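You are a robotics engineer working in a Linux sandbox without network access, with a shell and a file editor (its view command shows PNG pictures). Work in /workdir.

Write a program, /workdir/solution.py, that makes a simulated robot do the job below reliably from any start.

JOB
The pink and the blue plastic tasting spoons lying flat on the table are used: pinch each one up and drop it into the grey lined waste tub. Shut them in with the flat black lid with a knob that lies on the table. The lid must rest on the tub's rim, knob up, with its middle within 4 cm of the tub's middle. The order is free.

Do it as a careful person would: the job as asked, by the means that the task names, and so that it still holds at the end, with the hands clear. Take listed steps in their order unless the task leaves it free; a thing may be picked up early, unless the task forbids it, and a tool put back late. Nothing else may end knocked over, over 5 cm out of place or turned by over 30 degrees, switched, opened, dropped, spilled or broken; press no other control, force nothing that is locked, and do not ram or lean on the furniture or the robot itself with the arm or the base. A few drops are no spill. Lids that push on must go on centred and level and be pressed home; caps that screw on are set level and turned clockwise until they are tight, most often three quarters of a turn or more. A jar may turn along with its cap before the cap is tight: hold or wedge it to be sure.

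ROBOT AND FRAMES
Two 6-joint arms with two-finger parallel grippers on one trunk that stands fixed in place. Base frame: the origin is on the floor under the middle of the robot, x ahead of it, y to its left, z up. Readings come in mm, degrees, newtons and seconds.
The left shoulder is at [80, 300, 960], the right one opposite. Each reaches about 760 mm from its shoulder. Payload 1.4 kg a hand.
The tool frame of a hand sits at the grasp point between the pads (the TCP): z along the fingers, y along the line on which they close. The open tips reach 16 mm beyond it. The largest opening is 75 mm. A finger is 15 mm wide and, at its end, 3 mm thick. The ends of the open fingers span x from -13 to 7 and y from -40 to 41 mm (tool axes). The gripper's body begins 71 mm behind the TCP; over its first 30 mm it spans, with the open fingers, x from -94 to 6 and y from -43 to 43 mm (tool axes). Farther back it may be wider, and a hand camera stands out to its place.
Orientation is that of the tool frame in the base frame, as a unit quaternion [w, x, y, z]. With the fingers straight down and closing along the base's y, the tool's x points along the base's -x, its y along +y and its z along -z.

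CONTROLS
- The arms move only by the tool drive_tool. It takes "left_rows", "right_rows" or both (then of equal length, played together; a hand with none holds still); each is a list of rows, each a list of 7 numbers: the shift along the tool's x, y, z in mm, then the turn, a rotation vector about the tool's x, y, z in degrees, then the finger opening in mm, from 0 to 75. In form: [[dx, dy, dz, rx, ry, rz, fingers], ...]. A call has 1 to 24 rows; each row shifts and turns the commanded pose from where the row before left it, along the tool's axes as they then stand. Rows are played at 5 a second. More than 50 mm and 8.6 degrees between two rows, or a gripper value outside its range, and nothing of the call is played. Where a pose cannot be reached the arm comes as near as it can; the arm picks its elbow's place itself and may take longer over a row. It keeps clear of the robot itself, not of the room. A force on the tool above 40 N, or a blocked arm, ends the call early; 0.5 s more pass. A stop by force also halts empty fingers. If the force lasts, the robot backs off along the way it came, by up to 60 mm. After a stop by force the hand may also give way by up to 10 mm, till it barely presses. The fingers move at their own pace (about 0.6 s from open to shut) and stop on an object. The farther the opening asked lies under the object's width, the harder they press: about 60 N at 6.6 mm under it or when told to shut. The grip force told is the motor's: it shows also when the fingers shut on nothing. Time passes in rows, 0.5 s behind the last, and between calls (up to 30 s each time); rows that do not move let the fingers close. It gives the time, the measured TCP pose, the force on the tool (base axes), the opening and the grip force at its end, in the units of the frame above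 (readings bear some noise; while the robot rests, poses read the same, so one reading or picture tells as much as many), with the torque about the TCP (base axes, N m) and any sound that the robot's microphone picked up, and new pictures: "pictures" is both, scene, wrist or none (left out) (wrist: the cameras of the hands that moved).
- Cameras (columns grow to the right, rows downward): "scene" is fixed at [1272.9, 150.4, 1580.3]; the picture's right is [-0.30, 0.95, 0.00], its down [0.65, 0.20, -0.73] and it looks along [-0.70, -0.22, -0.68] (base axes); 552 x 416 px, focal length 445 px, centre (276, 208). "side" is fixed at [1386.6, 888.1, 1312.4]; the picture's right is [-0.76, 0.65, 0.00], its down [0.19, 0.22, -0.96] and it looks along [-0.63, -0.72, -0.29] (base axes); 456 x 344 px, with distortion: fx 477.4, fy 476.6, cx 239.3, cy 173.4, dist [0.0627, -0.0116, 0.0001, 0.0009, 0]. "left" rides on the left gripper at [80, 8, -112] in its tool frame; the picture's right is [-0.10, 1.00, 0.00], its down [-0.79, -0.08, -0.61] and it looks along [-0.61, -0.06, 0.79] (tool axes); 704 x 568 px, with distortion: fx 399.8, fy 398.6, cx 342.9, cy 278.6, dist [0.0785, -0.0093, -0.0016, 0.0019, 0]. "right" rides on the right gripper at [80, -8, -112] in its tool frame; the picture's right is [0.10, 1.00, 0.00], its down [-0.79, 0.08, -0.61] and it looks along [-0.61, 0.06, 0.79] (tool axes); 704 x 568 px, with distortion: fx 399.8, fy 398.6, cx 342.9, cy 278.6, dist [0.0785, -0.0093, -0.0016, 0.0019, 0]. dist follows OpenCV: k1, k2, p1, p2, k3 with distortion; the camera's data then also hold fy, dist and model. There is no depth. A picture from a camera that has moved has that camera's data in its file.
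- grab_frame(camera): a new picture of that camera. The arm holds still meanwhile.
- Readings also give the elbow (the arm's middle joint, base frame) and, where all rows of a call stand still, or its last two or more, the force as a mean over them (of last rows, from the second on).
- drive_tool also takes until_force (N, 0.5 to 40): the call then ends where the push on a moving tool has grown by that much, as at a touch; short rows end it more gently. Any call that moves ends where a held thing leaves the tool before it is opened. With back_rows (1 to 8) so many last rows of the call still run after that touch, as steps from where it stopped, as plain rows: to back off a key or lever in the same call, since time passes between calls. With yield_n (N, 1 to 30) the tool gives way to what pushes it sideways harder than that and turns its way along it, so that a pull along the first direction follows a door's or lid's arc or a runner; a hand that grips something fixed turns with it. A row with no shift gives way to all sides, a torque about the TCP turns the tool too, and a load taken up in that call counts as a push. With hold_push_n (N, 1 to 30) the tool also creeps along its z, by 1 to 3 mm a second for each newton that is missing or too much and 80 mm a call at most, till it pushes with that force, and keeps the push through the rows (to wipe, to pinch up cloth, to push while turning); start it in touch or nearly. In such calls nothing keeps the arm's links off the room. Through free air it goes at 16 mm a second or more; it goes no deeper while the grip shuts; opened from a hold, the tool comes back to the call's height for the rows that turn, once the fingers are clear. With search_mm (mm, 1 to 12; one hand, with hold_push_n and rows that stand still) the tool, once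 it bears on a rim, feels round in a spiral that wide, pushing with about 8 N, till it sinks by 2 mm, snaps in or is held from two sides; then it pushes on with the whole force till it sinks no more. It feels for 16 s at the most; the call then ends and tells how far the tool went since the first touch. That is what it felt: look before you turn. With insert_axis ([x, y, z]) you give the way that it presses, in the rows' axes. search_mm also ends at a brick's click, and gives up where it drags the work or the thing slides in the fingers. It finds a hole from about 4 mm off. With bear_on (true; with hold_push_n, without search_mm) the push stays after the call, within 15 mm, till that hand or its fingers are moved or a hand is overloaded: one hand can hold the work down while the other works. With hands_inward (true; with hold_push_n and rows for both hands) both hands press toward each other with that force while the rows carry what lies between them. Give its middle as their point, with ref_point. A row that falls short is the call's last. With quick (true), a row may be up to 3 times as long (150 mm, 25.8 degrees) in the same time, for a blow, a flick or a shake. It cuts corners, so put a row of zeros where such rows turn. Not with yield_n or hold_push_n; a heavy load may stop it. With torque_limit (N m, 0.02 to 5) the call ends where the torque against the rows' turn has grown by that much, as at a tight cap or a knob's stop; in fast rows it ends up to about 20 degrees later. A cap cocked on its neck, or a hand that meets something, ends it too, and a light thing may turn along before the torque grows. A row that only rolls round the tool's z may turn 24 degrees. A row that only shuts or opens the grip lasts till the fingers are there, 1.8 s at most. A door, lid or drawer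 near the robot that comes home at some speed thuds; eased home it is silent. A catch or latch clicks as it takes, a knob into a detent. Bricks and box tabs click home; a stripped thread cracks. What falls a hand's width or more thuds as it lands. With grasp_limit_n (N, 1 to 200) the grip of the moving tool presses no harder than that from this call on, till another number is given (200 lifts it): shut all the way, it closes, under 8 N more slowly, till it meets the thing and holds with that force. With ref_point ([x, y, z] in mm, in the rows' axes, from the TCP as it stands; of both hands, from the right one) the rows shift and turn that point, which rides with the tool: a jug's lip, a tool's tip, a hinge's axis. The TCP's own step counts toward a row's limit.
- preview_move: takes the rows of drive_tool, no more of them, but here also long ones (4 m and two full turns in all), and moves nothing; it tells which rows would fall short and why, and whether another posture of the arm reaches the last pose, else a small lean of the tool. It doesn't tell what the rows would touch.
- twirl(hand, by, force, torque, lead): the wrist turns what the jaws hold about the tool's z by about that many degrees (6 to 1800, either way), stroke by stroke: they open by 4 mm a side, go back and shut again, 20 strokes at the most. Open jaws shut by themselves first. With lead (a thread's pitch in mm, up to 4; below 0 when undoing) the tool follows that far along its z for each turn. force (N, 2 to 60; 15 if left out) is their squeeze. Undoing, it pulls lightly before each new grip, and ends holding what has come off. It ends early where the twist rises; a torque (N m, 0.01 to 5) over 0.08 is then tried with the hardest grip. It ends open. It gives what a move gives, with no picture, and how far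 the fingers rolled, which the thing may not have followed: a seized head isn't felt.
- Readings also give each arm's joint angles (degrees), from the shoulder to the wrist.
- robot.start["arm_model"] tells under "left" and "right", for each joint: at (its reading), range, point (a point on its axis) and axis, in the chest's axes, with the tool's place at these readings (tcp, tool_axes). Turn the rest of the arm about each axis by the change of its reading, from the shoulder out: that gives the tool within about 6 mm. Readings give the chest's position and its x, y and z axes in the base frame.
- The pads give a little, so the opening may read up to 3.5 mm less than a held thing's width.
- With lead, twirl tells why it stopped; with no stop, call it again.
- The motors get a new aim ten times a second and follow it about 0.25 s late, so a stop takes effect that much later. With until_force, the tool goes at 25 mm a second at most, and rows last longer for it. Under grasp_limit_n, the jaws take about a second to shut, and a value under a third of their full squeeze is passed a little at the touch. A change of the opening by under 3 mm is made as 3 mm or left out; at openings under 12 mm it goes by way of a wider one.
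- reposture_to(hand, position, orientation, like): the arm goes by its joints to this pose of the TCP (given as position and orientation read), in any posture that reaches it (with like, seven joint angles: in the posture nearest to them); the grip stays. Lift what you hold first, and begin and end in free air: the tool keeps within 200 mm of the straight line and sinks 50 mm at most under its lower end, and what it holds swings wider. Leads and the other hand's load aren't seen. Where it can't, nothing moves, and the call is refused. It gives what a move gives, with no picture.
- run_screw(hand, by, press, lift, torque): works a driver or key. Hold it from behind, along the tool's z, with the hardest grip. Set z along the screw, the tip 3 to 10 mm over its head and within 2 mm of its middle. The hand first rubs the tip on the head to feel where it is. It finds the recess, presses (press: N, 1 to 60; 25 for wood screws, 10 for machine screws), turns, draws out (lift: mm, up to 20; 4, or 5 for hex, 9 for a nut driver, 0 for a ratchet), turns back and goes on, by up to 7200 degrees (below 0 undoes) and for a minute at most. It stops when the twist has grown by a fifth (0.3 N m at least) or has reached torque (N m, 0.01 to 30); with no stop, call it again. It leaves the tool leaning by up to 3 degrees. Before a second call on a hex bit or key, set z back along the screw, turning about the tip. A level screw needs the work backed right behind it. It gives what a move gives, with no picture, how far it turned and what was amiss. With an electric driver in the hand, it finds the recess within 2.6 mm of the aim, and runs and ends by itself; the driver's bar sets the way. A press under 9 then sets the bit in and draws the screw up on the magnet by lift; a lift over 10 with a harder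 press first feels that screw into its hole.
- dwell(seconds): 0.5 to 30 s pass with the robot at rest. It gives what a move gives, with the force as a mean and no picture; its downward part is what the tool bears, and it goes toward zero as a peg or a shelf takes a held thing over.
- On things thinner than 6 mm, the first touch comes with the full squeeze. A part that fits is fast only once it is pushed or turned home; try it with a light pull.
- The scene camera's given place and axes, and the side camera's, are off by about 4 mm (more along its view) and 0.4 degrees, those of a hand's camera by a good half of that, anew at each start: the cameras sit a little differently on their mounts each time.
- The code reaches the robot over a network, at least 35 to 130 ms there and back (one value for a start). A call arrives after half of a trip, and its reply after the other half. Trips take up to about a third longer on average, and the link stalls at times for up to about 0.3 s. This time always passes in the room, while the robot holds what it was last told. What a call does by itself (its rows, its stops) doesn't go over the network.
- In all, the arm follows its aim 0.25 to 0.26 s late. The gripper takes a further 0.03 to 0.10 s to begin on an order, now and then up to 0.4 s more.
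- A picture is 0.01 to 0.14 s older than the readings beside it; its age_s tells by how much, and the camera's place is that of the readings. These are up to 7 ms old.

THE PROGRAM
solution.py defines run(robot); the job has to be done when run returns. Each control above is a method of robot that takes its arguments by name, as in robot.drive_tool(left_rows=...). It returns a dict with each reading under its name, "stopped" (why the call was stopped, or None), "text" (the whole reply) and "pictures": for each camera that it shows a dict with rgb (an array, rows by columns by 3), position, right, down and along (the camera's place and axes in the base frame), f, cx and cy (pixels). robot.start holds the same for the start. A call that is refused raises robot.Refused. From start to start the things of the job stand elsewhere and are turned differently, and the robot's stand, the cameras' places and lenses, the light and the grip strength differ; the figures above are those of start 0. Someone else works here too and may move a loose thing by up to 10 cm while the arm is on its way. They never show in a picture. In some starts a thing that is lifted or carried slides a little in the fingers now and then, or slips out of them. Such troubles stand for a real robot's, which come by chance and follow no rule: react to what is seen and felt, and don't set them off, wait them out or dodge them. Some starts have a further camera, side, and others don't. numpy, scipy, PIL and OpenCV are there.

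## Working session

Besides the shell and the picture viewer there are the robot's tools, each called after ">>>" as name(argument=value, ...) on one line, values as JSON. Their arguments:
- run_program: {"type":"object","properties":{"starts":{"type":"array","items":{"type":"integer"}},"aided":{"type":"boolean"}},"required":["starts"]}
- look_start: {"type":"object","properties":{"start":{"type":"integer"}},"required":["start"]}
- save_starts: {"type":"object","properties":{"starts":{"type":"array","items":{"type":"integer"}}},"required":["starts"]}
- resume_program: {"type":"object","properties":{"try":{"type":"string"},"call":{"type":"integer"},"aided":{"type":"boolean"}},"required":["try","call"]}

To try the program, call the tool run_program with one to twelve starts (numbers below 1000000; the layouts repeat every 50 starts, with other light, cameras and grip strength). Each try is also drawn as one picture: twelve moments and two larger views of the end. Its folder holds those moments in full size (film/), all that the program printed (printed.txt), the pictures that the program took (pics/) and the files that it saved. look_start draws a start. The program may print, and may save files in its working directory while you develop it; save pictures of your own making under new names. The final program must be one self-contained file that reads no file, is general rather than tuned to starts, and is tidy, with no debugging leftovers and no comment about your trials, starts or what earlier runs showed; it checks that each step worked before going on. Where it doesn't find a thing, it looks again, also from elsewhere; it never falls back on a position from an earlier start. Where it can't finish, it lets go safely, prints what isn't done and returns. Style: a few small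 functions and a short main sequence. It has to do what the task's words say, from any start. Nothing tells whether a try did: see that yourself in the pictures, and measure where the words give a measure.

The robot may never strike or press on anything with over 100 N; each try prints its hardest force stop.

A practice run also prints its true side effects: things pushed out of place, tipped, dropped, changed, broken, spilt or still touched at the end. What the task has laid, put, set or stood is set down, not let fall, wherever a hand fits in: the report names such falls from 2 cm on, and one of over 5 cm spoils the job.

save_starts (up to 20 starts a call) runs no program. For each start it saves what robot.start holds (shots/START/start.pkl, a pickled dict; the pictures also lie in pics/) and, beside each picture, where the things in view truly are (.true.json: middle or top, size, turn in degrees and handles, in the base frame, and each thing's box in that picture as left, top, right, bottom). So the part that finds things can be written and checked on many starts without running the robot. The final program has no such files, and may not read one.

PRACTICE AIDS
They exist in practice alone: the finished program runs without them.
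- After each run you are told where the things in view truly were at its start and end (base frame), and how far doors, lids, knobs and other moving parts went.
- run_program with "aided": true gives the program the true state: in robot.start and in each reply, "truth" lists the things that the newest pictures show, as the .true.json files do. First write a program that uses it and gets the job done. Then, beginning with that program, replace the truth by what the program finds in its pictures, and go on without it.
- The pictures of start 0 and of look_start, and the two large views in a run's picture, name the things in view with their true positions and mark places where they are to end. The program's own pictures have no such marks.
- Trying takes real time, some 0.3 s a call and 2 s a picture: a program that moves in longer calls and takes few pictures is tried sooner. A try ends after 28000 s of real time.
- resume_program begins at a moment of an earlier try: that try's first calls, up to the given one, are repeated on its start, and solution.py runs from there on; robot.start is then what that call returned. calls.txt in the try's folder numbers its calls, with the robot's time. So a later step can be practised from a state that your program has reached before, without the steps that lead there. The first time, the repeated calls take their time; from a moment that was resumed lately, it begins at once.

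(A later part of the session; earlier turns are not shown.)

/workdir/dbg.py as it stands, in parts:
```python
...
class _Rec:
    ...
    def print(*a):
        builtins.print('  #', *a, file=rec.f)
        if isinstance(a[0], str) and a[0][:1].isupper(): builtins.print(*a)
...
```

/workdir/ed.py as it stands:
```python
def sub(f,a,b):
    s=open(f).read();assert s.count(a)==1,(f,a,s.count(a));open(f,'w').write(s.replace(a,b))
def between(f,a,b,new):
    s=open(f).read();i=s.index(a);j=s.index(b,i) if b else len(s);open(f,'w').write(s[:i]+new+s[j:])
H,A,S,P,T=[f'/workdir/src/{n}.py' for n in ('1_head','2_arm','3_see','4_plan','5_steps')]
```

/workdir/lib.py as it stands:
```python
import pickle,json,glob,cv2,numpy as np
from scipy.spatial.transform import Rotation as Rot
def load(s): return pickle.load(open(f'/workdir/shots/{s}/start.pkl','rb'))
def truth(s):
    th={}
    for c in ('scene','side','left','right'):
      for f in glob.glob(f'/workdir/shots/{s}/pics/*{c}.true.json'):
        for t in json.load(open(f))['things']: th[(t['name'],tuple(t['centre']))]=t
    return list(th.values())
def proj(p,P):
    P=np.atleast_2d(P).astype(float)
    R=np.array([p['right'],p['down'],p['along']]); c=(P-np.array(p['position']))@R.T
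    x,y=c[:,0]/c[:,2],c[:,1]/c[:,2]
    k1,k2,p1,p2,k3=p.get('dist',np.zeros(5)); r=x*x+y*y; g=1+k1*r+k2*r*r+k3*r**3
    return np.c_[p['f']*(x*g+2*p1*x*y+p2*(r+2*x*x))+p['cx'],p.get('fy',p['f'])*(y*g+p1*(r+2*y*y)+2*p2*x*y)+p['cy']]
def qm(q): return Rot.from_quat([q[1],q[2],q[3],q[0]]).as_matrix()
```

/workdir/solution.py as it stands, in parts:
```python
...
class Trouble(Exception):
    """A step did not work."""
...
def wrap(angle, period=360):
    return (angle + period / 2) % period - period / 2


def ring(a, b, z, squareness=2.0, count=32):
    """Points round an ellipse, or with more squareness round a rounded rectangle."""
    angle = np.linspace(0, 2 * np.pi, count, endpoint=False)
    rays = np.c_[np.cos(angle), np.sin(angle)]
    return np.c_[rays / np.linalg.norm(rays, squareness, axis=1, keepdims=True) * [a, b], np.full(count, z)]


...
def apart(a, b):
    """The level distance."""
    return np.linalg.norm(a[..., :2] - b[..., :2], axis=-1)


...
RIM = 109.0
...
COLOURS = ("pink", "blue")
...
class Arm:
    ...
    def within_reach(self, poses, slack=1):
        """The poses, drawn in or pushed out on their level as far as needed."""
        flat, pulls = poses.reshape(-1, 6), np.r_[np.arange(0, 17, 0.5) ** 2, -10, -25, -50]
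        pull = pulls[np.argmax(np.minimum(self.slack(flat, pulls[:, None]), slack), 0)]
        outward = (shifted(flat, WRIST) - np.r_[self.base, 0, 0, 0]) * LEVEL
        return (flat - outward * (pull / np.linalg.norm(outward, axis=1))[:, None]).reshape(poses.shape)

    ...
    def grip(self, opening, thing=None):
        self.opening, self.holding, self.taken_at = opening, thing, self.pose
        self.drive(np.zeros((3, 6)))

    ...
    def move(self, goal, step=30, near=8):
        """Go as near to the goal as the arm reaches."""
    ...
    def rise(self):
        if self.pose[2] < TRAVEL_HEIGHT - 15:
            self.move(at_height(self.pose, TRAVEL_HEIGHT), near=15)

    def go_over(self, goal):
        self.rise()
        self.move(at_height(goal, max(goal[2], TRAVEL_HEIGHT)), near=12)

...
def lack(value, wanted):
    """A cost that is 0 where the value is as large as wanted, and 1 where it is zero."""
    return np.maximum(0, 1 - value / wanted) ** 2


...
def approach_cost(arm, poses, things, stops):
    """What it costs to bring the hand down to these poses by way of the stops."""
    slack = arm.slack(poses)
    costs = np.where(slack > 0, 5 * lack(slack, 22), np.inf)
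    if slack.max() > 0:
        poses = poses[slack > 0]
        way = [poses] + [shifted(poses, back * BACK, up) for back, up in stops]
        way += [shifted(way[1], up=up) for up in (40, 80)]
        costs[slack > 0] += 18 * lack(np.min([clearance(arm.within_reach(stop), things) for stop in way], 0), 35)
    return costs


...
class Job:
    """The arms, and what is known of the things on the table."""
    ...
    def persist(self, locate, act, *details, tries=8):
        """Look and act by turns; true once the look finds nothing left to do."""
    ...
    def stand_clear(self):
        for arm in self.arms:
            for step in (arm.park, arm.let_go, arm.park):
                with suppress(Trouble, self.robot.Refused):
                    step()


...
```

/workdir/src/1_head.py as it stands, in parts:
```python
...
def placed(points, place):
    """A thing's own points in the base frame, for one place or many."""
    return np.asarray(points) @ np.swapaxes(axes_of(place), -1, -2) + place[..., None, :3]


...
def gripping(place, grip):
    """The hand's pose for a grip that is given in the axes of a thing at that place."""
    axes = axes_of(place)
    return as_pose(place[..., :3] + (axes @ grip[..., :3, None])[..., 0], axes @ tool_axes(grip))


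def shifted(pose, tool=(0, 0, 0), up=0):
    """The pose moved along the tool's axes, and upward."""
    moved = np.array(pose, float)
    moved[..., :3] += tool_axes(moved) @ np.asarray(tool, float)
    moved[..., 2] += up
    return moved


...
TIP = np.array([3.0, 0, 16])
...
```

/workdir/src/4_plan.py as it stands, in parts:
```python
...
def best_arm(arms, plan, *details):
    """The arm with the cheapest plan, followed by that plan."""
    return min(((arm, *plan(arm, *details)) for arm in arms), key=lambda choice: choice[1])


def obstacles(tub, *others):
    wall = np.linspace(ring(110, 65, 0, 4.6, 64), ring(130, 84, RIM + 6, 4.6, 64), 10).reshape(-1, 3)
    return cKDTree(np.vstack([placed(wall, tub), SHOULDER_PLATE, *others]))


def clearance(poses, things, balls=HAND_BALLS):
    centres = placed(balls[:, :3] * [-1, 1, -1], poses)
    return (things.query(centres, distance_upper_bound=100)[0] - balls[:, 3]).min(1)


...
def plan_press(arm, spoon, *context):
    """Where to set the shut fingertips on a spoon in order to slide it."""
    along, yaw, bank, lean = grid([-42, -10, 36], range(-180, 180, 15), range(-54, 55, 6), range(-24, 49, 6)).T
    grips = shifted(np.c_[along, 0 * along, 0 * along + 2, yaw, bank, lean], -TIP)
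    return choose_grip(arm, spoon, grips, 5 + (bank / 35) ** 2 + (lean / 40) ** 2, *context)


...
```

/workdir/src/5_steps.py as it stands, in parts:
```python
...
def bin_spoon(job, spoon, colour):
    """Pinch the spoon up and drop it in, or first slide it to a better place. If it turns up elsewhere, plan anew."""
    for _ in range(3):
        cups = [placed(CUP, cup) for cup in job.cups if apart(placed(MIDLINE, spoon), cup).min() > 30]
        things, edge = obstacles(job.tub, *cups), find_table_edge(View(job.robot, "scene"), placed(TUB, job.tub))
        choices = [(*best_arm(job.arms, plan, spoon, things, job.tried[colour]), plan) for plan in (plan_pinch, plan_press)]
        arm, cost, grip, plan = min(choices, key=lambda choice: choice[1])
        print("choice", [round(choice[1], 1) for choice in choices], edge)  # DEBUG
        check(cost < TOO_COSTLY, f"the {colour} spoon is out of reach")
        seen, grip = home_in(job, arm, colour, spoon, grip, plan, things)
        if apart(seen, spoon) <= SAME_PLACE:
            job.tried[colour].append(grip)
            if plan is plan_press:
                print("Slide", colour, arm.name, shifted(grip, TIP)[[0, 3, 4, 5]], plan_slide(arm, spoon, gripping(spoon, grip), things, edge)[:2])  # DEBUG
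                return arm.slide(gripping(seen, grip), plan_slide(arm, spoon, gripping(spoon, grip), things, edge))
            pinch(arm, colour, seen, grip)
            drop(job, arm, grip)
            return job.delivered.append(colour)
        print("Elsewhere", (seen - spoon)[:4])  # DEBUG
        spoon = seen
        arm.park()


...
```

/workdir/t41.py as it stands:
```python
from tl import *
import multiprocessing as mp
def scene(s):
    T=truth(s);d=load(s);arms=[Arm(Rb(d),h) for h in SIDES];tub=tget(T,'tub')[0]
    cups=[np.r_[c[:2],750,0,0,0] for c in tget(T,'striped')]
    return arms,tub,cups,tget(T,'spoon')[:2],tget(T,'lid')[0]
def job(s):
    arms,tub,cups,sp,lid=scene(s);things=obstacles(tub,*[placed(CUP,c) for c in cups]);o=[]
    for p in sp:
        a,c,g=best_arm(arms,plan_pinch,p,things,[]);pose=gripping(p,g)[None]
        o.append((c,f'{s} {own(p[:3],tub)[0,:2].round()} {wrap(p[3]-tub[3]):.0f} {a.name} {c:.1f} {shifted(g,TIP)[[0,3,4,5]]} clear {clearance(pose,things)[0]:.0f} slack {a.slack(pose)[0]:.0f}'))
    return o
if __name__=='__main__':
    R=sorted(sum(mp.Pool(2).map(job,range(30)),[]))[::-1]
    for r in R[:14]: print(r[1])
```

```bash
cd /workdir && cat src/3_see.py
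```

```text
# ---------------------------------------------------------------- seeing

DIRECTIONS = ring(1, 1, 0, count=36)[:, :2].T
SAME_PLACE = 40


def blur(image, sigma):
    return cv2.GaussianBlur(image, (0, 0), sigma)


def sample(image, pixels, outside=0.0):
    """The image's values at pixels of shape (rows, columns, 2)."""
    return cv2.remap(image, pixels.astype(np.float32), None, cv2.INTER_LINEAR, borderValue=(outside,) * 4)


class View:
    """A picture with its camera's data; colours are scaled so that the table reads 1."""

    def __init__(self, robot, camera):
        picture = robot.grab_frame(camera=camera)["pictures"][camera]
        self.eye = np.array(picture["position"], float)
        self.axes = np.array([picture["right"], picture["down"], picture["along"]], float)
        self.focal = np.array([picture["f"], picture.get("fy", picture["f"])])
        self.centre = np.array([picture["cx"], picture["cy"]]) - 0.5
        self.lens = np.array(picture.get("dist", np.zeros(5)), float)
        self.fixed = camera not in SIDES
        rgb = picture["rgb"].astype(np.float32) + 1
        table = sample(rgb, self.project(grid(range(100, 900, 8), range(-600, 600, 8), [TABLE])[None]), np.nan)[0]
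        low, high = np.nanpercentile(table[:, 1], [60, 85])
        self.rgb = rgb / np.median(table[(table[:, 1] >= low) & (table[:, 1] <= high)], 0)
        self.open = np.ones(rgb.shape[:2], np.float32)

    def project(self, points):
        local = (points - self.eye) @ self.axes.T
        x, y = np.moveaxis(local[..., :2] / np.maximum(local[..., 2:], 1), -1, 0).clip(-2, 2)
        k1, k2, p1, p2, _ = self.lens
        r = x * x + y * y
        gain = 1 + k1 * r + k2 * r * r + 2 * p1 * y + 2 * p2 * x
        return np.stack([x * gain + p2 * r, y * gain + p1 * r], -1) * self.focal + self.centre

    def on_level(self, pixels, level):
        rays = np.c_[(pixels - self.centre) / self.focal, np.ones(len(pixels))] @ self.axes
        return self.eye + rays * (level - self.eye[2]) / np.minimum(rays[:, 2:], -0.05)

    def strain(self, places, level):
        """How far places are tilted and off their level, in units of this camera's usual error."""
        normals = axes_of(places)[..., 2]
        rise = self.eye[2] - level - np.sum((self.eye - places[..., :3]) * normals, -1)
        return np.stack([rise / 9, normals[..., 0] / 0.055, normals[..., 1] / 0.055], -1) * (50 if self.fixed else 1)

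    def doubt(self, places, expected):
        """What speaks against places, given where the thing was expected."""
        off = (own(self.eye, places) - own(self.eye, expected))[:, 0, :2] / 12
        return 0.008 * np.sum(np.c_[self.strain(places, expected[2]), off, (places[:, 3] - expected[3]) / 3.5] ** 2, 1)

    def silhouette(self, points):
        hull = cv2.convexHull(self.project(points).round().astype(np.int32))
        return cv2.fillConvexPoly(np.zeros_like(self.open), hull, 1)

    def ignore(self, points):
        """Leave out what the convex body round these points hides."""
        self.open *= 1 - cv2.dilate(self.silhouette(points), np.ones((9, 9)))

    def ignore_arm(self, arm):
        finger = np.vstack([grid([-8, 8], [-2, 5], [18]), grid([-50, 8], [-2, 28], [-56])]) + [0, arm.width / 2, 0]
        body = np.vstack([grid([-94, 8], [-65, 65], [-54, -85]), grid([-130, -10], [-45, 45], [-270])])
        for part in (finger, finger * [1, -1, 1], body):
            self.ignore(placed(part * [-1, 1, -1], arm.pose))
        if self.fixed:
            elbow, cube = arm.reply[arm.name + "_elbow"], grid([-45, 45], [-45, 45], [-45, 45])
            for joint in (arm.base, shifted(arm.pose, WRIST - [0, 0, WRIST_LINK])[:3]):
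                self.ignore(np.vstack([cube + joint, cube + elbow]))

    def changes(self, earlier):
        """This view without what an earlier one of the same camera showed alike."""
        view = copy(self)
        if earlier and np.allclose(self.eye, earlier.eye, atol=1):
            change = blur(abs(blur(np.log((self.rgb + 0.1) / (earlier.rgb + 0.1)), 1)).max(2), 1)
            view.open = self.open * ndimage.binary_dilation((change > 0.12) | (earlier.open == 0), iterations=2)
        return view

    def slopes(self, image, sigma):
        """The image's gradient, scaled so that a step of 1 reads about 1."""
        field = np.dstack(np.gradient(image)[::-1]) * self.open[..., None]
        return blur(field, sigma) * 2.5 * float(np.hypot(sigma, 1))

    def edge_fit(self, slopes, bodies, count, rate=np.positive):
        """Mean fall of an image across the outline of each convex body (bodies, points, 3)."""
        rays = bodies - self.eye
        flat = rays[..., :2] * [1, -1] / np.maximum(-rays[..., 2:], 1)
        hull = np.take_along_axis(bodies, np.argmax(flat @ DIRECTIONS, 1)[..., None], 1)
        outline = self.project(np.linspace(hull, np.roll(hull, -1, 1), count, False, axis=2)).reshape(len(hull), -1, 2)
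        outline = outline.clip(-5, np.add(self.open.shape[::-1], 5))
        steps = np.roll(outline, -1, 1) - outline
        lengths = np.linalg.norm(steps, axis=2) + 1e-6
        across = sample(slopes, outline + steps / 2)
        fall = (across[..., 1] * steps[..., 0] - across[..., 0] * steps[..., 1]) / lengths
        return np.average(rate(fall), 1, lengths)


def look(arm, camera):
    view = View(arm.robot, camera)
    view.ignore_arm(arm)
    return view


def search(score, places, spread, sigma, rounds=10):
    """The best-scoring place and its score, by random steps that shrink along with the blur."""
    random = np.random.default_rng(0)
    for scale in np.geomspace(1, 0.06, rounds):
        batches = np.array_split(places, len(places) // 2000 + 1)
        scores = np.concatenate([score(batch, max(0.8, sigma * scale)) for batch in batches])
        best = places[np.argsort(-scores)[:int(30 * scale) + 8]]
        a, b, c = random.choice(best, (3, 500))
        jitter = random.normal(size=a.shape) * random.random((len(a), 1)) * spread * 2 * scale
        places = np.vstack([best, a + (b - c) * random.random((len(a), 1)) ** 3 + jitter])
    return best[0], scores.max()


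def tub_score(view):
    """The liner is more violet than table and floor; cream and glints say nothing."""
    r, g, b = np.moveaxis(blur(view.rgb, 0.7), -1, 0)
    violet = np.clip((b - g - 0.1 * (r - g)) / (g + 0.15) / 0.05, 0, 1) - 0.5
    violet *= 1 - np.clip(np.maximum((g - b - 0.02) / 0.03, (g - 1.1) / 0.1), 0, 1)
    return lambda places, sigma: view.edge_fit(view.slopes(violet, max(sigma, 2)), placed(TUB, places), 3)


def find_tub(view, last=None):
    """The tub's place. The place where it was last seen stands unless another fits clearly better."""
    score = tub_score(view)
    places = grid(range(280, 780, 30), range(-300, 330, 30), [TABLE], range(0, 180, 20), [0], [0])
    tub, fit = search(score, places, [15, 15, 0, 10, 0, 0], 7)
    print("tub", tub, round(fit, 2), None if last is None else score(last[None], 0).round(2).tolist())  # DEBUG
    if last is None:
        return tub if fit > 0.3 else None
    return tub if fit - score(last[None], 0)[0] > (0.1 if fit > 0.48 else 0.33) else last


def lid_score(view):
    """The lid is darker than what lies round it, unless a lamp shines in it, and it is plain but for the knob."""
    grey = view.rgb.mean(2)
    dark, shade = -np.log(grey.clip(0, 0.8) + 0.15), np.log(grey + 0.1)
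    detail = np.tanh(blur(abs(blur(shade, 0.7) - blur(shade, 1.5)), 1.5) / 0.05)
    middle = grid([-12, 0, 12], [-25, 0, 25], [20, 45])
    plain = np.vstack([ring(55, 80, 18, 4, 16), ring(75, 118, 18, 6, 24)])

    def score(places, sigma):
        fit = view.edge_fit(view.slopes(dark, sigma), placed(SLAB, places), 6,
                            lambda fall: np.tanh(np.maximum(1.5 * fall, -0.6 * fall)))
        fit += 0.25 * sample(detail, view.project(placed(middle, places))).mean(1)
        return fit - 0.5 * sample(detail * view.open, view.project(placed(plain, places))).mean(1)

    return score


def fit_lid(view, places, possible=lambda places: True):
    """The outline gives the lid's place; the knob sits off its middle and tells which way round it lies."""
    outline = lid_score(view)
    lid, score = search(lambda lids, sigma: outline(lids, sigma) * possible(lids), places, [12, 12, 0, 6, 0, 0], 5)
    both = lid + np.outer([0, 180], np.eye(6)[3])
    shade = np.log(view.rgb[..., 1] + 0.1)
    block = grid(range(-27, 0, 4), range(-17, 38, 9), range(19, 50, 5))
    detail = sample(abs(blur(shade, 0.7) - blur(shade, 2.5)), view.project(placed(block, both)))
    print("lid", both[np.argmax(detail.mean(1))], round(score, 2), 100 * detail.mean(1))  # DEBUG
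    return both[np.argmax(detail.mean(1))], score


def find_lid(view, tub):
    """The lid's place on the table or on the tub."""
    on_table = grid(range(300, 920, 25), range(-520, 400, 25), [TABLE], range(0, 180, 12), [0], [0])
    on_tub = grid(range(-108, 109, 18), range(-108, 109, 18), [RIM], range(0, 180, 10), [0], [0]) + tub
    fits = [fit_lid(view, on_table, lambda lids: gap(lids, tub) > -35),
            fit_lid(view, on_tub, lambda lids: (abs(own(lids[:, :3], tub)) < [135, 90, np.inf]).all(1))]
    lid, score = max(fits, key=lambda fit: fit[1])
    return lid if score > 0.3 else None


def lid_stays(view, lid):
    """False if another place nearby fits the lid clearly better."""
    best, score = fit_lid(view, around(lid, 110))
    print("still", lid_score(view)(lid[None], 1) * 100)  # DEBUG
    return apart(best, lid) < 25 or score < max(0.3, lid_score(view)(lid[None], 1)[0] + 0.15)


def sight_lid(view, lid):
    """The lid's place as the hand's camera has it. From low down the lid shines, but it stays smooth."""
    grey = blur(view.rgb.mean(2), 1)
    rough = cv2.morphologyEx(abs(grey - cv2.medianBlur(grey, 5)), cv2.MORPH_CLOSE, np.ones((11, 11)))
    slab = np.clip((0.8 - view.rgb[..., 1]) / 1.3, 0, 0.5) - np.tanh(rough / 0.02)

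    def score(places, sigma):
        return view.edge_fit(view.slopes(slab, sigma + 1), placed(SLAB, places), 20) - view.doubt(places, lid)

    spread = np.array([15, 15, 8, 3, 3, 3])
    return search(score, np.random.default_rng(0).normal(lid, spread, (4000, 6)), spread / 3, 12, 15)[0]


def sight_knob(view, lid):
    """The lid's place as set right by the knob, and the fit. The knob's near face is black; its top edge glints."""
    shade = np.log(blur(view.rgb.mean(2), 1) + 0.05)
    black = -cv2.morphologyEx(shade, cv2.MORPH_OPEN, np.ones((9, 9)))
    glint = np.tanh(blur((shade + black - 0.08).clip(0), 3) / 0.1)
    toward = (own(view.eye, lid)[0] - KNOB_MIDDLE)[:2]
    nearness = (KNOB[:, :2] * np.sign(toward))[:, np.argmax(abs(toward))]
    face = KNOB[nearness > nearness.max() - 6]
    edge = face[face[:, 2] > 45] - [0, 0, 1]

    def score(places, sigma):
        slopes = view.slopes(black, sigma)
        fit = 0.7 * view.edge_fit(slopes, placed(face, places), 4, lambda fall: np.tanh(2 * fall))
        fit += 0.3 * view.edge_fit(slopes, placed(KNOB, places), 4, lambda fall: np.tanh(5 * abs(fall)))
        return fit + 0.4 * sample(glint, view.project(placed(edge, places))).mean(1) - view.doubt(places, lid)

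    across, ray = np.linspace(-18, 18, 25), placed(face, lid).mean(0) - view.eye
    shifts = grid(across, across, np.linspace(-0.2, 0.2, 11)) @ np.vstack([view.axes[:2], ray])
    return search(score, lid + np.c_[shifts, 0 * shifts], [1, 1, 1, 0, 0, 0], 3)


def tint(view, colour):
    """Above 1 where the picture has the spoon's colour."""
    r, g, b = np.moveaxis(blur(view.rgb, 0.6), -1, 0)
    excess = np.minimum(r - g, 6 * (b - g) + 0.1) / 0.14 if colour == "pink" else np.minimum(b - r, 3 * (b - g)) / 0.18
    return excess / (np.maximum(r, b) + 0.3)


def patches(view, colour):
    """Masks of the patches of that colour, each cut off at about half its own strength."""
    strength = tint(view, colour)
    labels, _ = ndimage.label(ndimage.binary_dilation(strength > 0.6, iterations=2))
    found = [labels == label for label in np.flatnonzero(np.bincount(labels[strength > 1]) > 12)]
    cuts = [0.55 * np.median(strength[patch & (strength > 1)]) for patch in found]
    return [ndimage.binary_fill_holes(patch & (strength > cut)) for patch, cut in zip(found, cuts)]


def fit_spoon(view, patch):
    """The spoon that best follows the free outline of a patch: its match (0 to 1), the share in view, and its place."""
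    free = cv2.erode(view.open, np.ones((5, 5)), borderValue=0) > 0
    outline = np.argwhere(patch & ~ndimage.binary_erosion(patch) & free)[:, ::-1]
    points = view.on_level(np.argwhere(patch)[:, ::-1], TABLE)
    axis = np.linalg.eigh(np.cov(points.T))[1][:, -1]

    def errors(place):
        sides = [ConvexHull(view.project(placed(part, place)), qhull_options="QJ").equations for part in (BOWL, HANDLE)]
        off = np.min([(outline @ side[:, :2].T + side[:, 2]).max(1) for side in sides], 0) - 0.6
        return np.r_[np.arcsinh(off) * np.sqrt(60 / (len(outline) + 1)), view.strain(place, TABLE)]

    def rated(place):
        model = view.silhouette(placed(BOWL, place)) + view.silhouette(placed(HANDLE, place)) > 0
        match = np.sum(model & patch & free) / (np.sum((model | patch) & free) + 1)
        share = sample(view.open, view.project(placed(MIDLINE, place))[None]).mean()
        return match - 0.006 * np.sum(view.strain(place, TABLE) ** 2), share, place

    along = (points - points.mean(0)) @ axis
    starts = [np.r_[points.mean(0) + shift * axis, np.degrees(np.arctan2(axis[1], axis[0])) + flip, 0, 0]
              for shift in (along.min() + 52, along.max() - 52) for flip in (0, 180)]
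    return max((rated(least_squares(errors, start, max_nfev=25).x) for start in starts), key=lambda fit: fit[0])


def find_spoon(view, colour, expected=np.full(6, np.inf)):
    """That spoon's place on the table. Only where it is expected will a part of it do."""
    fits = [fit_spoon(view, patch) for patch in patches(view, colour)]
    fits = [(match, place) for match, share, place in fits
            if share > (0.3 if apart(place, expected) < SAME_PLACE else 0.9) and np.hypot(*place[:2]) < 950]
    match, spoon = max(fits, key=lambda fit: fit[0], default=(0, None))
    print("spoon", colour, round(match, 2), spoon)  # DEBUG
    return spoon if match > 0.73 else None


def shows_in_tub(view, colour, tub):
    inside = view.silhouette(placed(TUB[64:] * [0.9, 0.85, 1], tub)) * view.silhouette(placed(TUB[:64], tub))
    return np.sum(tint(view, colour) * inside > 1) > 12


def find_table_edge(view, *things):
    """A place on the table's near edge, its x pointing inward. The table is grooved and the floor is smooth."""
    for thing in things:
        view.ignore(thing)
    grey = view.rgb.mean(2).clip(0.45, 1.1)
    rough = cv2.medianBlur(blur(abs(blur(grey, 0.7) - blur(grey, 2)), 2.5), 5)
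    points = grid(range(150, 1000, 12), range(-700, 400, 12), [TABLE])
    votes = sample(np.tanh(rough / 0.007 - 3) * view.open, view.project(points[None]))[0]
    edges = grid(range(0, 600, 10), [0], [TABLE], range(-60, 61, 3), [0], [0])
    return max(edges, key=lambda edge: votes[own(points, edge)[:, 0] > 0].sum())


def find_cups(view, tub):
    """The places of the paper cups, which show by their coloured bands."""
    view.ignore(placed(TUB * 1.15, tub))
    found = [patch for colour in COLOURS for patch in patches(view, colour) if view.open[patch].all()]
    bands = [patch for patch in found if np.prod(fit_spoon(view, patch)[:2]) < 0.5]
    spots = [view.on_level(np.argwhere(band)[:, ::-1], TABLE + 25).mean(0) for band in bands]
    return [np.array([x, y, TABLE, 0, 0, 0]) for x, y, _ in spots if np.hypot(x, y) < 950] or None
```

```bash
cd /workdir && grep -E "choice|Slide|Trouble|TRUE|Pinch" runs/026_start85/trace.txt | cut -c1-220 | head -50; cat t53.py; cat tl.py | head -60
```

```text
9 grab_frame scene TRUE spoon [257.0, 159.0, 752.0] 91.0 0; TRUE e tub [481.0, -17.0, 810.0] 45.0 0; TRUE spoon [491.0, 182.0, 752.0] 37.0 0; TRUE r lid [646.0, -191.0, 774.0] -67.0 0; TRUE spoon [397.0, 532.0, 752.0] -4
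  # choice [np.float64(0.0), np.float64(5.0)] [270.   0. 750.  45.   0.   0.]
  # Pinch pink left [-10. 180.   0.   4.] 7.1
  # Trouble: left it on purpose
40 grab_frame scene TRUE spoon [378.0, 21.0, 752.0] -129.0 0;
  # choice [np.float64(24.5), np.float64(8.8)] [270.   0. 750.  45.   0.   0.]
  # Slide pink right [ 36. -75.   0. -24.] [-20. 140.]
96 grab_frame scene TRUE spoon [381.0, 24.0, 752.0] -129.0 0;
  # choice [np.float64(25.0), np.float64(9.4)] [270.   0. 750.  45.   0.   0.]
  # Slide pink right [ -10. -105.   -6.  -24.] [-80.  60.]
151 grab_frame scene TRUE spoon [384.0, 23.0, 752.0] -130.0 0;
  # choice [np.float64(24.7), np.float64(10.2)] [270.   0. 750.  45.   0.   0.]
  # Slide pink right [-42. -90.   0. -24.] [-80.  60.]
207 grab_frame scene TRUE spoon [387.0, 23.0, 752.0] -130.0 0;
  # choice [np.float64(23.4), np.float64(9.9)] [270.   0. 750.  45.   0.   0.]
  # Slide pink right [ 36. -90.   6. -18.] [-60.  80.]
260 grab_frame scene TRUE spoon [390.0, 22.0, 752.0] -130.0 0; TRUE e tub [509.0, 60.0, 827.0] 55.0 81;
  # choice [np.float64(24.6), np.float64(11.2)] [270.   0. 750.  45.   0.   0.]
  # Slide pink right [ 36. -75. -12. -18.] [-40. 140.]
317 grab_frame scene TRUE spoon [393.0, 23.0, 752.0] -132.0 0;
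  # choice [np.float64(0.1), np.float64(5.0)] [270.   0. 750.  45.   0.   0.]
  # Pinch blue left [-10.   0.   0.  -4.] 6.1
  # Trouble: left it on purpose
358 grab_frame scene TRUE e tub [516.0, 51.0, 827.0] 48.0 81; TRUE spoon [752.0, 209.0, 752.0] 68.0 0;
  # choice [np.float64(inf), np.float64(7.9)] [270.   0. 750.  45.   0.   0.]
  # Slide blue left [ -42. -135.   30.   36.] [-140.  100.]
424 grab_frame scene TRUE e tub [500.0, 41.0, 827.0] 49.0 81; TRUE spoon [591.0, 312.0, 752.0] 56.0 0;
  # choice [np.float64(1.8), np.float64(5.0)] [270.   0. 750.  45.   0.   0.]
  # Pinch blue left [-10. 201.   0.   0.] 6.8
460 grab_frame scene TRUE e tub [498.0, 42.0, 826.0] 49.0 82; TRUE spoon [454.0, -15.0, 940.0] 85.0 37;
  # Trouble: the left arm did not get to its goal
514 grab_frame scene TRUE e tub [501.0, 41.0, 827.0] 49.0 81; TRUE spoon [492.0, 325.0, 752.0] 79.0 0;
  # choice [np.float64(1.0), np.float64(5.0)] [270.   0. 750.  45.   0.   0.]
  # Pinch blue left [-10. 180.   0. -12.] 7.1
543 grab_frame scene TRUE e tub [584.0, -27.0, 826.0] 50.0 10; TRUE spoon [481.0, -36.0, 929.0] -157.0 56;
545 grab_frame scene TRUE e tub [588.0, -13.0, 822.0] 47.0 7; TRUE spoon [545.0, -35.0, 926.0] -168.0 62; TRUE r lid [646.0, -192.0, 774.0] -67.0 0;
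547 grab_frame scene TRUE spoon [566.0, -39.0, 914.0] -178.0 60;
553 grab_frame scene TRUE spoon [609.0, -31.0, 771.0] 178.0 7;
from tl import *
import time
from t41 import scene
for s in list(range(30)):
    arms,tub,cups,sp,lid=scene(s);d=load(s)
    a=find_table_edge(View(Rb(d),'scene'),placed(SLAB,lid),placed(TUB,tub));b=find_table_edge(View(Rb(d),'scene'),placed(TUB,tub))
    print(s,a[[0,3]],'' if (a==b).all() else b[[0,3]],int(own(tub[:3],a)[0,0]),end=' | ')
print()
for sp,tub,cups,e in (([783,312,750,-131,0,0],[538,41,750,0,0,0],[[755,440],[755,540]],[400,0,750,0,0,0]),([705,234,750,-127,0,0],[485,8,750,45,0,0],[[364,350]],[250,0,750,45,0,0])):
    sp,tub,e=(np.array(v,float) for v in (sp,tub,e));things=obstacles(tub,*[CUP+[*c,750] for c in cups])
    for yaw in (sp[3],sp[3]+180,90,0):
      sp[3]=yaw
      for plan in (plan_pinch,plan_press):
        t=time.time();a,c,g=best_arm(arms,plan,sp,things,[]);print(plan.__name__,a.name,round(c,1),shifted(g,TIP)[[0,3,4,5]],gripping(sp,g),a.slack(gripping(sp,g)[None]),round(time.time()-t,1),plan_slide(a,sp,gripping(sp,g),things,e)[:2])
from lib import *
import time,sys
exec(''.join(open(f).read() for f in sorted(glob.glob('/workdir/src/*.py'))))
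np.set_printoptions(precision=1,suppress=True,linewidth=230)
class Rb:
    def __init__(s,d): s.start=d
    def grab_frame(s,camera): return s.start
def log(n): return pickle.load(open(sorted(glob.glob(f'/workdir/runs/*{n}'))[-1]+'/log.pkl','rb'))
def view_at(L,i):
    r=L[i][2];cam=list(r['pictures'])[0];v=View(Rb(r),cam);v.im=r['pictures'][cam]['rgb'][...,::-1].copy()
    arms={}
    for h in SIDES:
        j=i
        while h+'_position' not in L[j][2]: j-=1
        arms[h]=Arm(Rb(L[j][2]),h)
    return v,arms.get(cam,arms)
def draw(v,pts,col=(0,255,0)):
    rays=pts-v.eye;flat=(rays[:,:2]/np.maximum(-rays[:,2:],1)).astype(np.float32)
    h=pts[cv2.convexHull(flat,returnPoints=False)[:,0]];o=np.linspace(h,np.roll(h,-1,0),20,False,axis=1).reshape(-1,3)
    cv2.polylines(v.im,[(v.project(o)*8).astype(np.int32)],True,col,1,cv2.LINE_AA,3)
def tile(ims,n=3,size=(480,380),out='v/a.png'):
    ims=[cv2.resize(i,size,interpolation=cv2.INTER_AREA) for i in ims]
    while len(ims)%n: ims.append(ims[0]*0)
    cv2.imwrite('/workdir/'+out,np.vstack([np.hstack(ims[i:i+n]) for i in range(0,len(ims),n)]))
def tplace(t):
    p=np.r_[t['centre'][:2],t['foot_top_z'][0],t['yaw'],0,0]
    if 'tub' in t['name']: p[:3]=placed([[-5,0,0]],p)[0]
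    return p
def tget(T,n): return [tplace(t) for t in T if n in t['name'] and 'size' in t]
```

```bash
cd /workdir && python3 - <<'E'
from ed import *
sub(P,"range(-54, 55, 6), range(-24, 49, 6)).T","range(-54, 55, 6), range(0, 49, 6)).T")
sub(T,"""        choices = [(*best_arm(job.arms, plan, spoon, things, job.tried[colour]), plan) for plan in (plan_pinch, plan_press)]
""","""        choices = [(*best_arm(job.arms, plan, spoon, things, tried), plan) for plan in (plan_pinch, plan_press)]
""")
sub(T,"""    for _ in range(3):
        cups =""","""    tried = job.tried[colour]
    for _ in range(3):
        cups =""")
sub(T,"job.tried[colour].append(grip)","tried.append(grip)")
E
cat > t55.py <<'E'
from tl import *
from t41 import scene
arms,tub,cups,sp,lid=scene(0)
for tub in ([477,-21,750,45,0,0],[538,41,750,0,0,0]):
  tub=np.array(tub,float);things=obstacles(tub)
  for loc in ([-46,100,6],[30,95,0],[-140,0,90],[-135,70,45],[140,0,90],[0,130,90],[0,-100,0]):
    sp=np.r_[placed([[loc[0],loc[1],0]],tub)[0],tub[3]+loc[2],0,0];print(loc,end=' ')
    for plan in (plan_pinch,plan_press):
        a,c,g=best_arm(arms,plan,sp,things,[]);print('|',a.name,round(c,1),shifted(g,TIP)[[0,3,4,5]].round(),clearance(gripping(sp,g)[None],things).round(),end=' ')
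    print()
E
python3 t55.py 2>&1 | tail -14
```

```text
[-46, 100, 6] | left 17.4 [-42. 166.   3. -20.] [4.] | right 7.1 [ 36.  30. -36.   0.] [27.] 
[30, 95, 0] | left 25.0 [-10.   0.   0.  24.] [-6.] | right 9.7 [-42.  30. -42.   0.] [21.] 
[-140, 0, 90] | right 11.9 [-42. 166.   0. -24.] [11.] | left 9.3 [ 36. 120.  42.   0.] [22.] 
[-135, 70, 45] | right 3.7 [-42. 187.   3. -24.] [29.] | left 5.5 [-42. 165.  24.   0.] [33.] 
[140, 0, 90] | left 26.6 [  6. 180.   0.  20.] [-6.] | left 9.2 [  36. -120.  -42.    0.] [22.] 
[0, 130, 90] | right 1.3 [  6.   7.   0. -24.] [33.] | left 5.0 [ 36. -75.   0.   0.] [40.] 
[0, -100, 0] | right 26.6 [-26.   0.   0.  16.] [-7.] | right 7.9 [-42. -45.  42.   0.] [26.] 
[-46, 100, 6] | right 18.3 [-42. 159.  -3. -24.] [11.] | left 7.1 [ 36.  30. -36.   0.] [27.] 
[30, 95, 0] | left 25.0 [-10.   0.   0.  24.] [-6.] | left 9.2 [ 36.  30. -42.   0.] [22.] 
[-140, 0, 90] | left 13.7 [-42. 159.   3. -20.] [13.] | left 9.5 [-42. 150.  36.   0.] [20.] 
[-135, 70, 45] | left 2.4 [-26. 173.   3. -24.] [28.] | left 5.6 [ -42. -180.   24.    0.] [32.] 
[140, 0, 90] | left 65.0 [-10. 201.  12.  48.] [-6.] | left 31.8 [  36. -180.   36.    6.] [-6.] 
[0, 130, 90] | left 1.2 [  6.   0.   0. -24.] [33.] | left 5.0 [ 36. -60.  -6.   0.] [39.] 
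[0, -100, 0] | left 26.0 [-42. 201.  -6. -24.] [4.] | right 7.9 [-42. -45.  42.   0.] [26.] 
```

```bash
cd /workdir && cat t41.py; cat > t56.py <<'E'
from tl import *
from t41 import scene
import os
for s in range(40):
    if not os.path.exists(f'shots/{s}'): continue
    arms,tub,cups,sp,lid=scene(s);print(s,end=' ')
    for p in sp:
        things=obstacles(tub,*cups)
        a,c,g=best_arm(arms,plan_pinch,p,things,[]);print(a.name[0],round(c,1),int(clearance(gripping(p,g)[None],things)[0].clip(0,99)),end=' | ')
    a,c,g,e=best_arm(arms,plan_carry,lid,tub);print('lid',round(c,1),int(clearance(gripping(lid,g)[None],obstacles(tub))[0].clip(0,99)))
E
python3 t56.py 2>&1 | tail -42
```

```text
from tl import *
import multiprocessing as mp
def scene(s):
    T=truth(s);d=load(s);arms=[Arm(Rb(d),h) for h in SIDES];tub=tget(T,'tub')[0]
    cups=[np.r_[c[:2],750,0,0,0] for c in tget(T,'striped')]
    return arms,tub,cups,tget(T,'spoon')[:2],tget(T,'lid')[0]
def job(s):
    arms,tub,cups,sp,lid=scene(s);things=obstacles(tub,*[placed(CUP,c) for c in cups]);o=[]
    for p in sp:
        a,c,g=best_arm(arms,plan_pinch,p,things,[]);pose=gripping(p,g)[None]
        o.append((c,f'{s} {own(p[:3],tub)[0,:2].round()} {wrap(p[3]-tub[3]):.0f} {a.name} {c:.1f} {shifted(g,TIP)[[0,3,4,5]]} clear {clearance(pose,things)[0]:.0f} slack {a.slack(pose)[0]:.0f}'))
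    return o
if __name__=='__main__':
    R=sorted(sum(mp.Pool(2).map(job,range(30)),[]))[::-1]
    for r in R[:14]: print(r[1])
0 Traceback (most recent call last):
  File "/workdir/t56.py", line 8, in <module>
    things=obstacles(tub,*cups)
  File "<string>", line 628, in obstacles
    return _nx.concatenate(arrs, 0, dtype=dtype, casting=casting)
           ~~~~~~~~~~~~~~~^^^^^^^^^^^^^^^^^^^^^^^^^^^^^^^^^^^^^^^
ValueError: all the input array dimensions except for the concatenation axis must match exactly, but along dimension 1, the array at index 0 has size 3 and the array at index 2 has size 6
```

```bash
cd /workdir && sed -i 's/things=obstacles(tub,\*cups)/things=obstacles(tub,*[placed(CUP,c) for c in cups])/' t56.py && python3 t56.py 2>&1 | tail -42
```

```text
0 l 0.0 99 | l 0.0 55 | lid inf 99
1 l 0.1 38 | l 0.0 99 | lid 0.2 99
2 l 0.0 60 | l 7.4 30 | lid 0.3 99
3 l 0.0 65 | l 1.4 45 | lid 0.8 99
4 l 1.1 29 | l 5.2 23 | lid 1.6 99
5 l 0.9 36 | l 0.1 37 | lid 1.5 99
6 r 0.2 37 | l 1.5 32 | lid 1.8 99
7 l 0.1 40 | l 0.0 99 | lid inf 59
8 l 0.2 32 | l 0.0 46 | lid 2.0 99
9 l 0.6 32 | l 0.0 36 | lid inf 99
10 l 2.4 29 | l 2.8 69 | lid 0.8 99
11 l 0.0 39 | l 0.3 35 | lid 14.2 99
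12 l 0.0 44 | l 0.0 44 | lid inf 99
13 l 0.0 62 | l 0.0 42 | lid 18.8 99
14 l 0.8 32 | l 0.0 65 | lid inf 99
15 l 0.0 39 | l 0.1 51 | lid inf 99
16 l 0.0 52 | l 0.0 99 | lid 2.2 99
17 l 1.0 31 | l 0.0 74 | lid 18.4 99
18 l 0.0 99 | l 3.6 43 | lid 0.2 99
19 l 0.0 46 | l 0.0 41 | lid 3.2 99
20 l 0.9 32 | l 0.0 56 | lid 5.2 59
21 l 0.0 99 | l 0.1 35 | lid 8.8 99
22 r 0.0 38 | l 0.0 40 | lid 0.7 99
23 l 0.0 60 | l 0.0 66 | lid 1.0 61
24 l 0.0 40 | l 0.0 68 | lid 12.7 99
25 l 0.0 45 | l 0.0 99 | lid 10.0 99
26 l 0.1 33 | l 0.1 34 | lid 3.5 99
27 l 0.1 37 | l 0.2 39 | lid 1.4 99
28 l 0.0 99 | l 0.0 99 | lid 17.3 99
29 l 0.0 51 | l 0.0 99 | lid 10.4 99
```

```bash
cd /workdir && python3 - <<'E'
from ed import *
sub(P,"""        costs[slack > 0] += 18 * lack(np.min([clearance(arm.within_reach(stop), things) for stop in way], 0), 35)
""","""        room = np.min([clearance(arm.within_reach(stop), things) for stop in way], 0)
        costs[slack > 0] += np.where(room > 6, 18 * lack(room, 35), np.inf)
""")
E
python3 t55.py | head -7; cat > x5.py <<'E'

_drop, _placed = drop, []
def drop(job, arm, grip):
    what = arm.holding
    if what in _placed: return _drop(job, arm, grip)
    _placed.append(what)
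    rim = placed(ring(143, 97, RIM + 30, 4.6, 64), job.tub); i = np.argmin(apart(rim, arm.pose))
    d = rim[(i + 1) % 64] - rim[i - 1]; yaw = np.degrees(np.arctan2(d[1], d[0]))
    pose = shifted(np.r_[rim[i], arm.pose[3] + wrap(yaw - arm.pose[3], 180), 0, 4], -TIP)
    pose[3] = wrap(pose[3] + 25, 180) - 25
    arm.go_over(pose); arm.move(pose, 20); arm.grip(40); arm.rise()
    raise Trouble("left it on purpose")

def run(robot):
    job = Job(robot)
    print("Result", [job.persist(stray_spoon, bin_spoon, c, tries=6) for c in COLOURS])
    job.stand_clear()
E
cat src/*.py x5.py dbg.py > solution.py
```

```text
[-46, 100, 6] | left inf [-10.   0.   0.   4.] [-12.] | right 7.1 [ 36.  30. -36.   0.] [27.] 
[30, 95, 0] | left inf [-10. 180.   0.   4.] [-10.] | right 9.7 [-42.  30. -42.   0.] [21.] 
[-140, 0, 90] | right 11.9 [-42. 166.   0. -24.] [11.] | left 9.3 [ 36. 120.  42.   0.] [22.] 
[-135, 70, 45] | right 3.7 [-42. 187.   3. -24.] [29.] | left 5.5 [-42. 165.  24.   0.] [33.] 
[140, 0, 90] | left 50.9 [  6. -35.   9. -20.] [8.] | left 9.2 [  36. -120.  -42.    0.] [22.] 
[0, 130, 90] | right 1.3 [  6.   7.   0. -24.] [33.] | left 5.0 [ 36. -75.   0.   0.] [40.] 
[0, -100, 0] | left inf [-10. -21.  -9.  44.] [-11.] | right 7.9 [-42. -45.  42.   0.] [26.] 
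```

>>> run_program(starts=[81,85,86], aided=true)

```text
start 81: the program ran to its end; ended at 267 s after 189 calls; force stops 0; side effects: none; picture: runs/027_start81/film.png
truly, at the start (base frame, mm): tasting spoon middle [506.0, 226.0, 752.0], turned -170.0 degrees; lined waste tub middle [430.0, 36.0, 810.0], turned 0.0 degrees; tasting spoon middle [692.0, 206.0, 752.0], turned 137.0 degrees; chocolate hopper lid middle [476.0, -211.0, 774.0], turned -5.0 degrees; blue striped paper cup middle [605.0, 390.0, 786.0], turned 60.0 degrees; pink striped paper cup middle [605.0, 490.0, 786.0], turned 10.0 degrees; data lead plug middle [678.0, -315.0, 753.0], turned -165.0 degrees; sundae bowl middle [390.0, -620.0, 773.0], turned -90.0 degrees; paper cup middle [605.0, 590.0, 786.0], turned -40.0 degrees; data lead plug middle [706.0, -502.0, 753.0], turned -140.0 degrees; tasting spoon middle [757.0, 445.0, 752.0], turned -85.0 degrees; green striped paper cup middle [715.0, 590.0, 786.0], turned 160.0 degrees; kitchen scale middle [650.0, -640.0, 759.0], turned -90.0 degrees
truly, at the end (base frame, mm): tasting spoon middle [512.0, 7.0, 756.0], turned 127.0 degrees; lined waste tub middle [529.0, 24.0, 810.0], turned -1.0 degrees; tasting spoon middle [524.0, 30.0, 759.0], turned -91.0 degrees; chocolate hopper lid middle [476.0, -211.0, 774.0], turned -5.0 degrees; sundae bowl middle [390.0, -620.0, 773.0], turned -90.0 degrees; sundae bowl middle [390.0, -755.0, 773.0], turned -90.0 degrees; paper cup middle [605.0, 590.0, 786.0], turned -40.0 degrees; pink striped paper cup middle [605.0, 490.0, 786.0], turned 10.0 degrees; kitchen scale tare button middle [564.0, -695.0, 769.0], slid to -0.0 (shut 0.0, open 2.0); paper cup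 middle [610.0, 690.0, 786.0], turned -90.0 degrees; blue striped paper cup middle [605.0, 390.0, 786.0], turned 60.0 degrees; kitchen scale middle [650.0, -640.0, 759.0], turned -90.0 degrees; dial middle [580.0, -820.0, 798.0], turned to 0.0 degrees (shut 0.0, open 355.0); kitchen timer middle [580.0, -820.0, 767.0], turned -90.0 degrees; measuring jug middle [420.0, -960.0, 822.0], turned -70.0 degrees; green striped paper cup middle [715.0, 590.0, 786.0], turned 160.0 degrees
truly, parts that move: kitchen scale tare button slides from 0 (shut) to 2 (open) mm: -0 at the start, -0 to -0 on the way, -0 at the end; dial turns from 0 (shut) to 355 (open) degrees: 0 at the start, 0 to 0 on the way, 0 at the end
Pinch pink left [-10. 180.   0.   4.] 6.8
Trouble: left it on purpose
Slide pink left [  36. -120.  -18.    0.] [  0. 100.]
Pinch pink left [-10. 166.  -3.   0.] 7.0
Pinch blue left [  6. 187.   0.  40.] 5.5
Trouble: left it on purpose
Pinch blue left [  6. 194.  -6.   0.] 6.0
Result [True, True]
calls 190

start 85: the program ran to its end; ended at 409 s after 275 calls; force stops 0; side effects: none; picture: runs/027_start85/film.png
truly, at the start (base frame, mm): tasting spoon middle [257.0, 159.0, 752.0], turned 91.0 degrees; lined waste tub middle [481.0, -17.0, 810.0], turned 45.0 degrees; tasting spoon middle [491.0, 182.0, 752.0], turned 37.0 degrees; chocolate hopper lid middle [646.0, -191.0, 774.0], turned -67.0 degrees; blue striped paper cup middle [329.0, 385.0, 786.0], turned 105.0 degrees; pink striped paper cup middle [258.0, 456.0, 786.0], turned 55.0 degrees; tasting spoon middle [397.0, 532.0, 752.0], turned -40.0 degrees; small white ice cream cup middle [753.0, 449.0, 804.0], turned -100.0 degrees
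truly, at the end (base frame, mm): tasting spoon middle [544.0, -15.0, 758.0], turned 61.0 degrees; lined waste tub middle [481.0, -17.0, 810.0], turned 45.0 degrees; tasting spoon middle [508.0, -52.0, 760.0], turned 48.0 degrees; chocolate hopper lid middle [646.0, -191.0, 774.0], turned -67.0 degrees; pink striped paper cup middle [258.0, 456.0, 786.0], turned 55.0 degrees; tasting spoon middle [397.0, 532.0, 752.0], turned -40.0 degrees; blue striped paper cup middle [329.0, 385.0, 786.0], turned 105.0 degrees; serving tray middle [357.0, 781.0, 758.0], turned -43.0 degrees
Pinch pink left [-10. 180.   0.   4.] 7.1
Trouble: left it on purpose
Slide pink right [  36. -120.  -42.    0.] [ 20. 140.]
Pinch pink left [-10.   7.   0.   0.] 6.5
Pinch blue left [-10.   0.   0.  -4.] 6.1
Trouble: left it on purpose
Pinch blue left [  6.  14.  -6. -20.] 5.1
Trouble: the blue spoon is not in the left hand
Slide blue left [ 36.   0. -18.   0.] [-60. 100.]
Pinch blue left [-10.   0.   0.  36.] 6.5
Result [True, True]
calls 276

start 86: the program ran to its end; ended at 423 s after 276 calls; force stops 0; side effects: none; picture: runs/027_start86/film.png
truly, at the start (base frame, mm): tasting spoon middle [481.0, 158.0, 752.0], turned -132.0 degrees; lined waste tub middle [494.0, -46.0, 810.0], turned 45.0 degrees; tasting spoon middle [603.0, 276.0, 752.0], turned -42.0 degrees; chocolate hopper lid middle [767.0, -298.0, 774.0], turned 23.0 degrees; blue striped paper cup middle [364.0, 350.0, 786.0], turned 105.0 degrees; pink striped paper cup middle [293.0, 421.0, 786.0], turned 55.0 degrees; tasting spoon middle [433.0, 496.0, 752.0], turned -40.0 degrees; paper cup middle [223.0, 491.0, 786.0], turned 5.0 degrees; green striped paper cup middle [301.0,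 569.0, 786.0], turned -155.0 degrees; paper cup middle [156.0, 566.0, 786.0], turned -45.0 degrees; paper cup middle [233.0, 643.0, 786.0], turned 155.0 degrees; small white ice cream cup middle [788.0, 414.0, 804.0], turned -100.0 degrees
truly, at the end (base frame, mm): tasting spoon middle [438.0, -96.0, 756.0], turned 107.0 degrees; lined waste tub middle [499.0, -53.0, 810.0], turned 43.0 degrees; tasting spoon middle [484.0, -58.0, 756.0], turned -76.0 degrees; chocolate hopper lid middle [767.0, -298.0, 774.0], turned 23.0 degrees; green striped paper cup middle [301.0, 569.0, 786.0], turned -155.0 degrees; paper cup middle [223.0, 491.0, 786.0], turned 5.0 degrees; paper cup middle [233.0, 643.0, 786.0], turned 155.0 degrees; pink striped paper cup middle [293.0, 421.0, 786.0], turned 55.0 degrees; paper cup middle [156.0, 566.0, 786.0], turned -45.0 degrees; tasting spoon middle [433.0, 496.0, 752.0], turned -40.0 degrees; blue striped paper cup middle [364.0, 350.0, 786.0], turned 105.0 degrees; serving tray middle [392.0, 746.0, 758.0], turned -43.0 degrees
Trouble: the pink spoon is not where it was seen
Pinch pink left [-26. 166.  -3.  20.] 7.3
Trouble: left it on purpose
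Trouble: the pink spoon is not to be seen
Trouble: the pink spoon is not to be seen
Trouble: the pink spoon is not in the left hand
Elsewhere [-16.6  39.2   2.2 368.7]
Pinch pink left [  6. 187.  -3.   0.] 5.8
Pinch blue left [-10.   0.   0.  24.] 6.1
Trouble: left it on purpose
Pinch blue left [-26.  14.  -3.   4.] 7.0
Result [True, True]
calls 277
```

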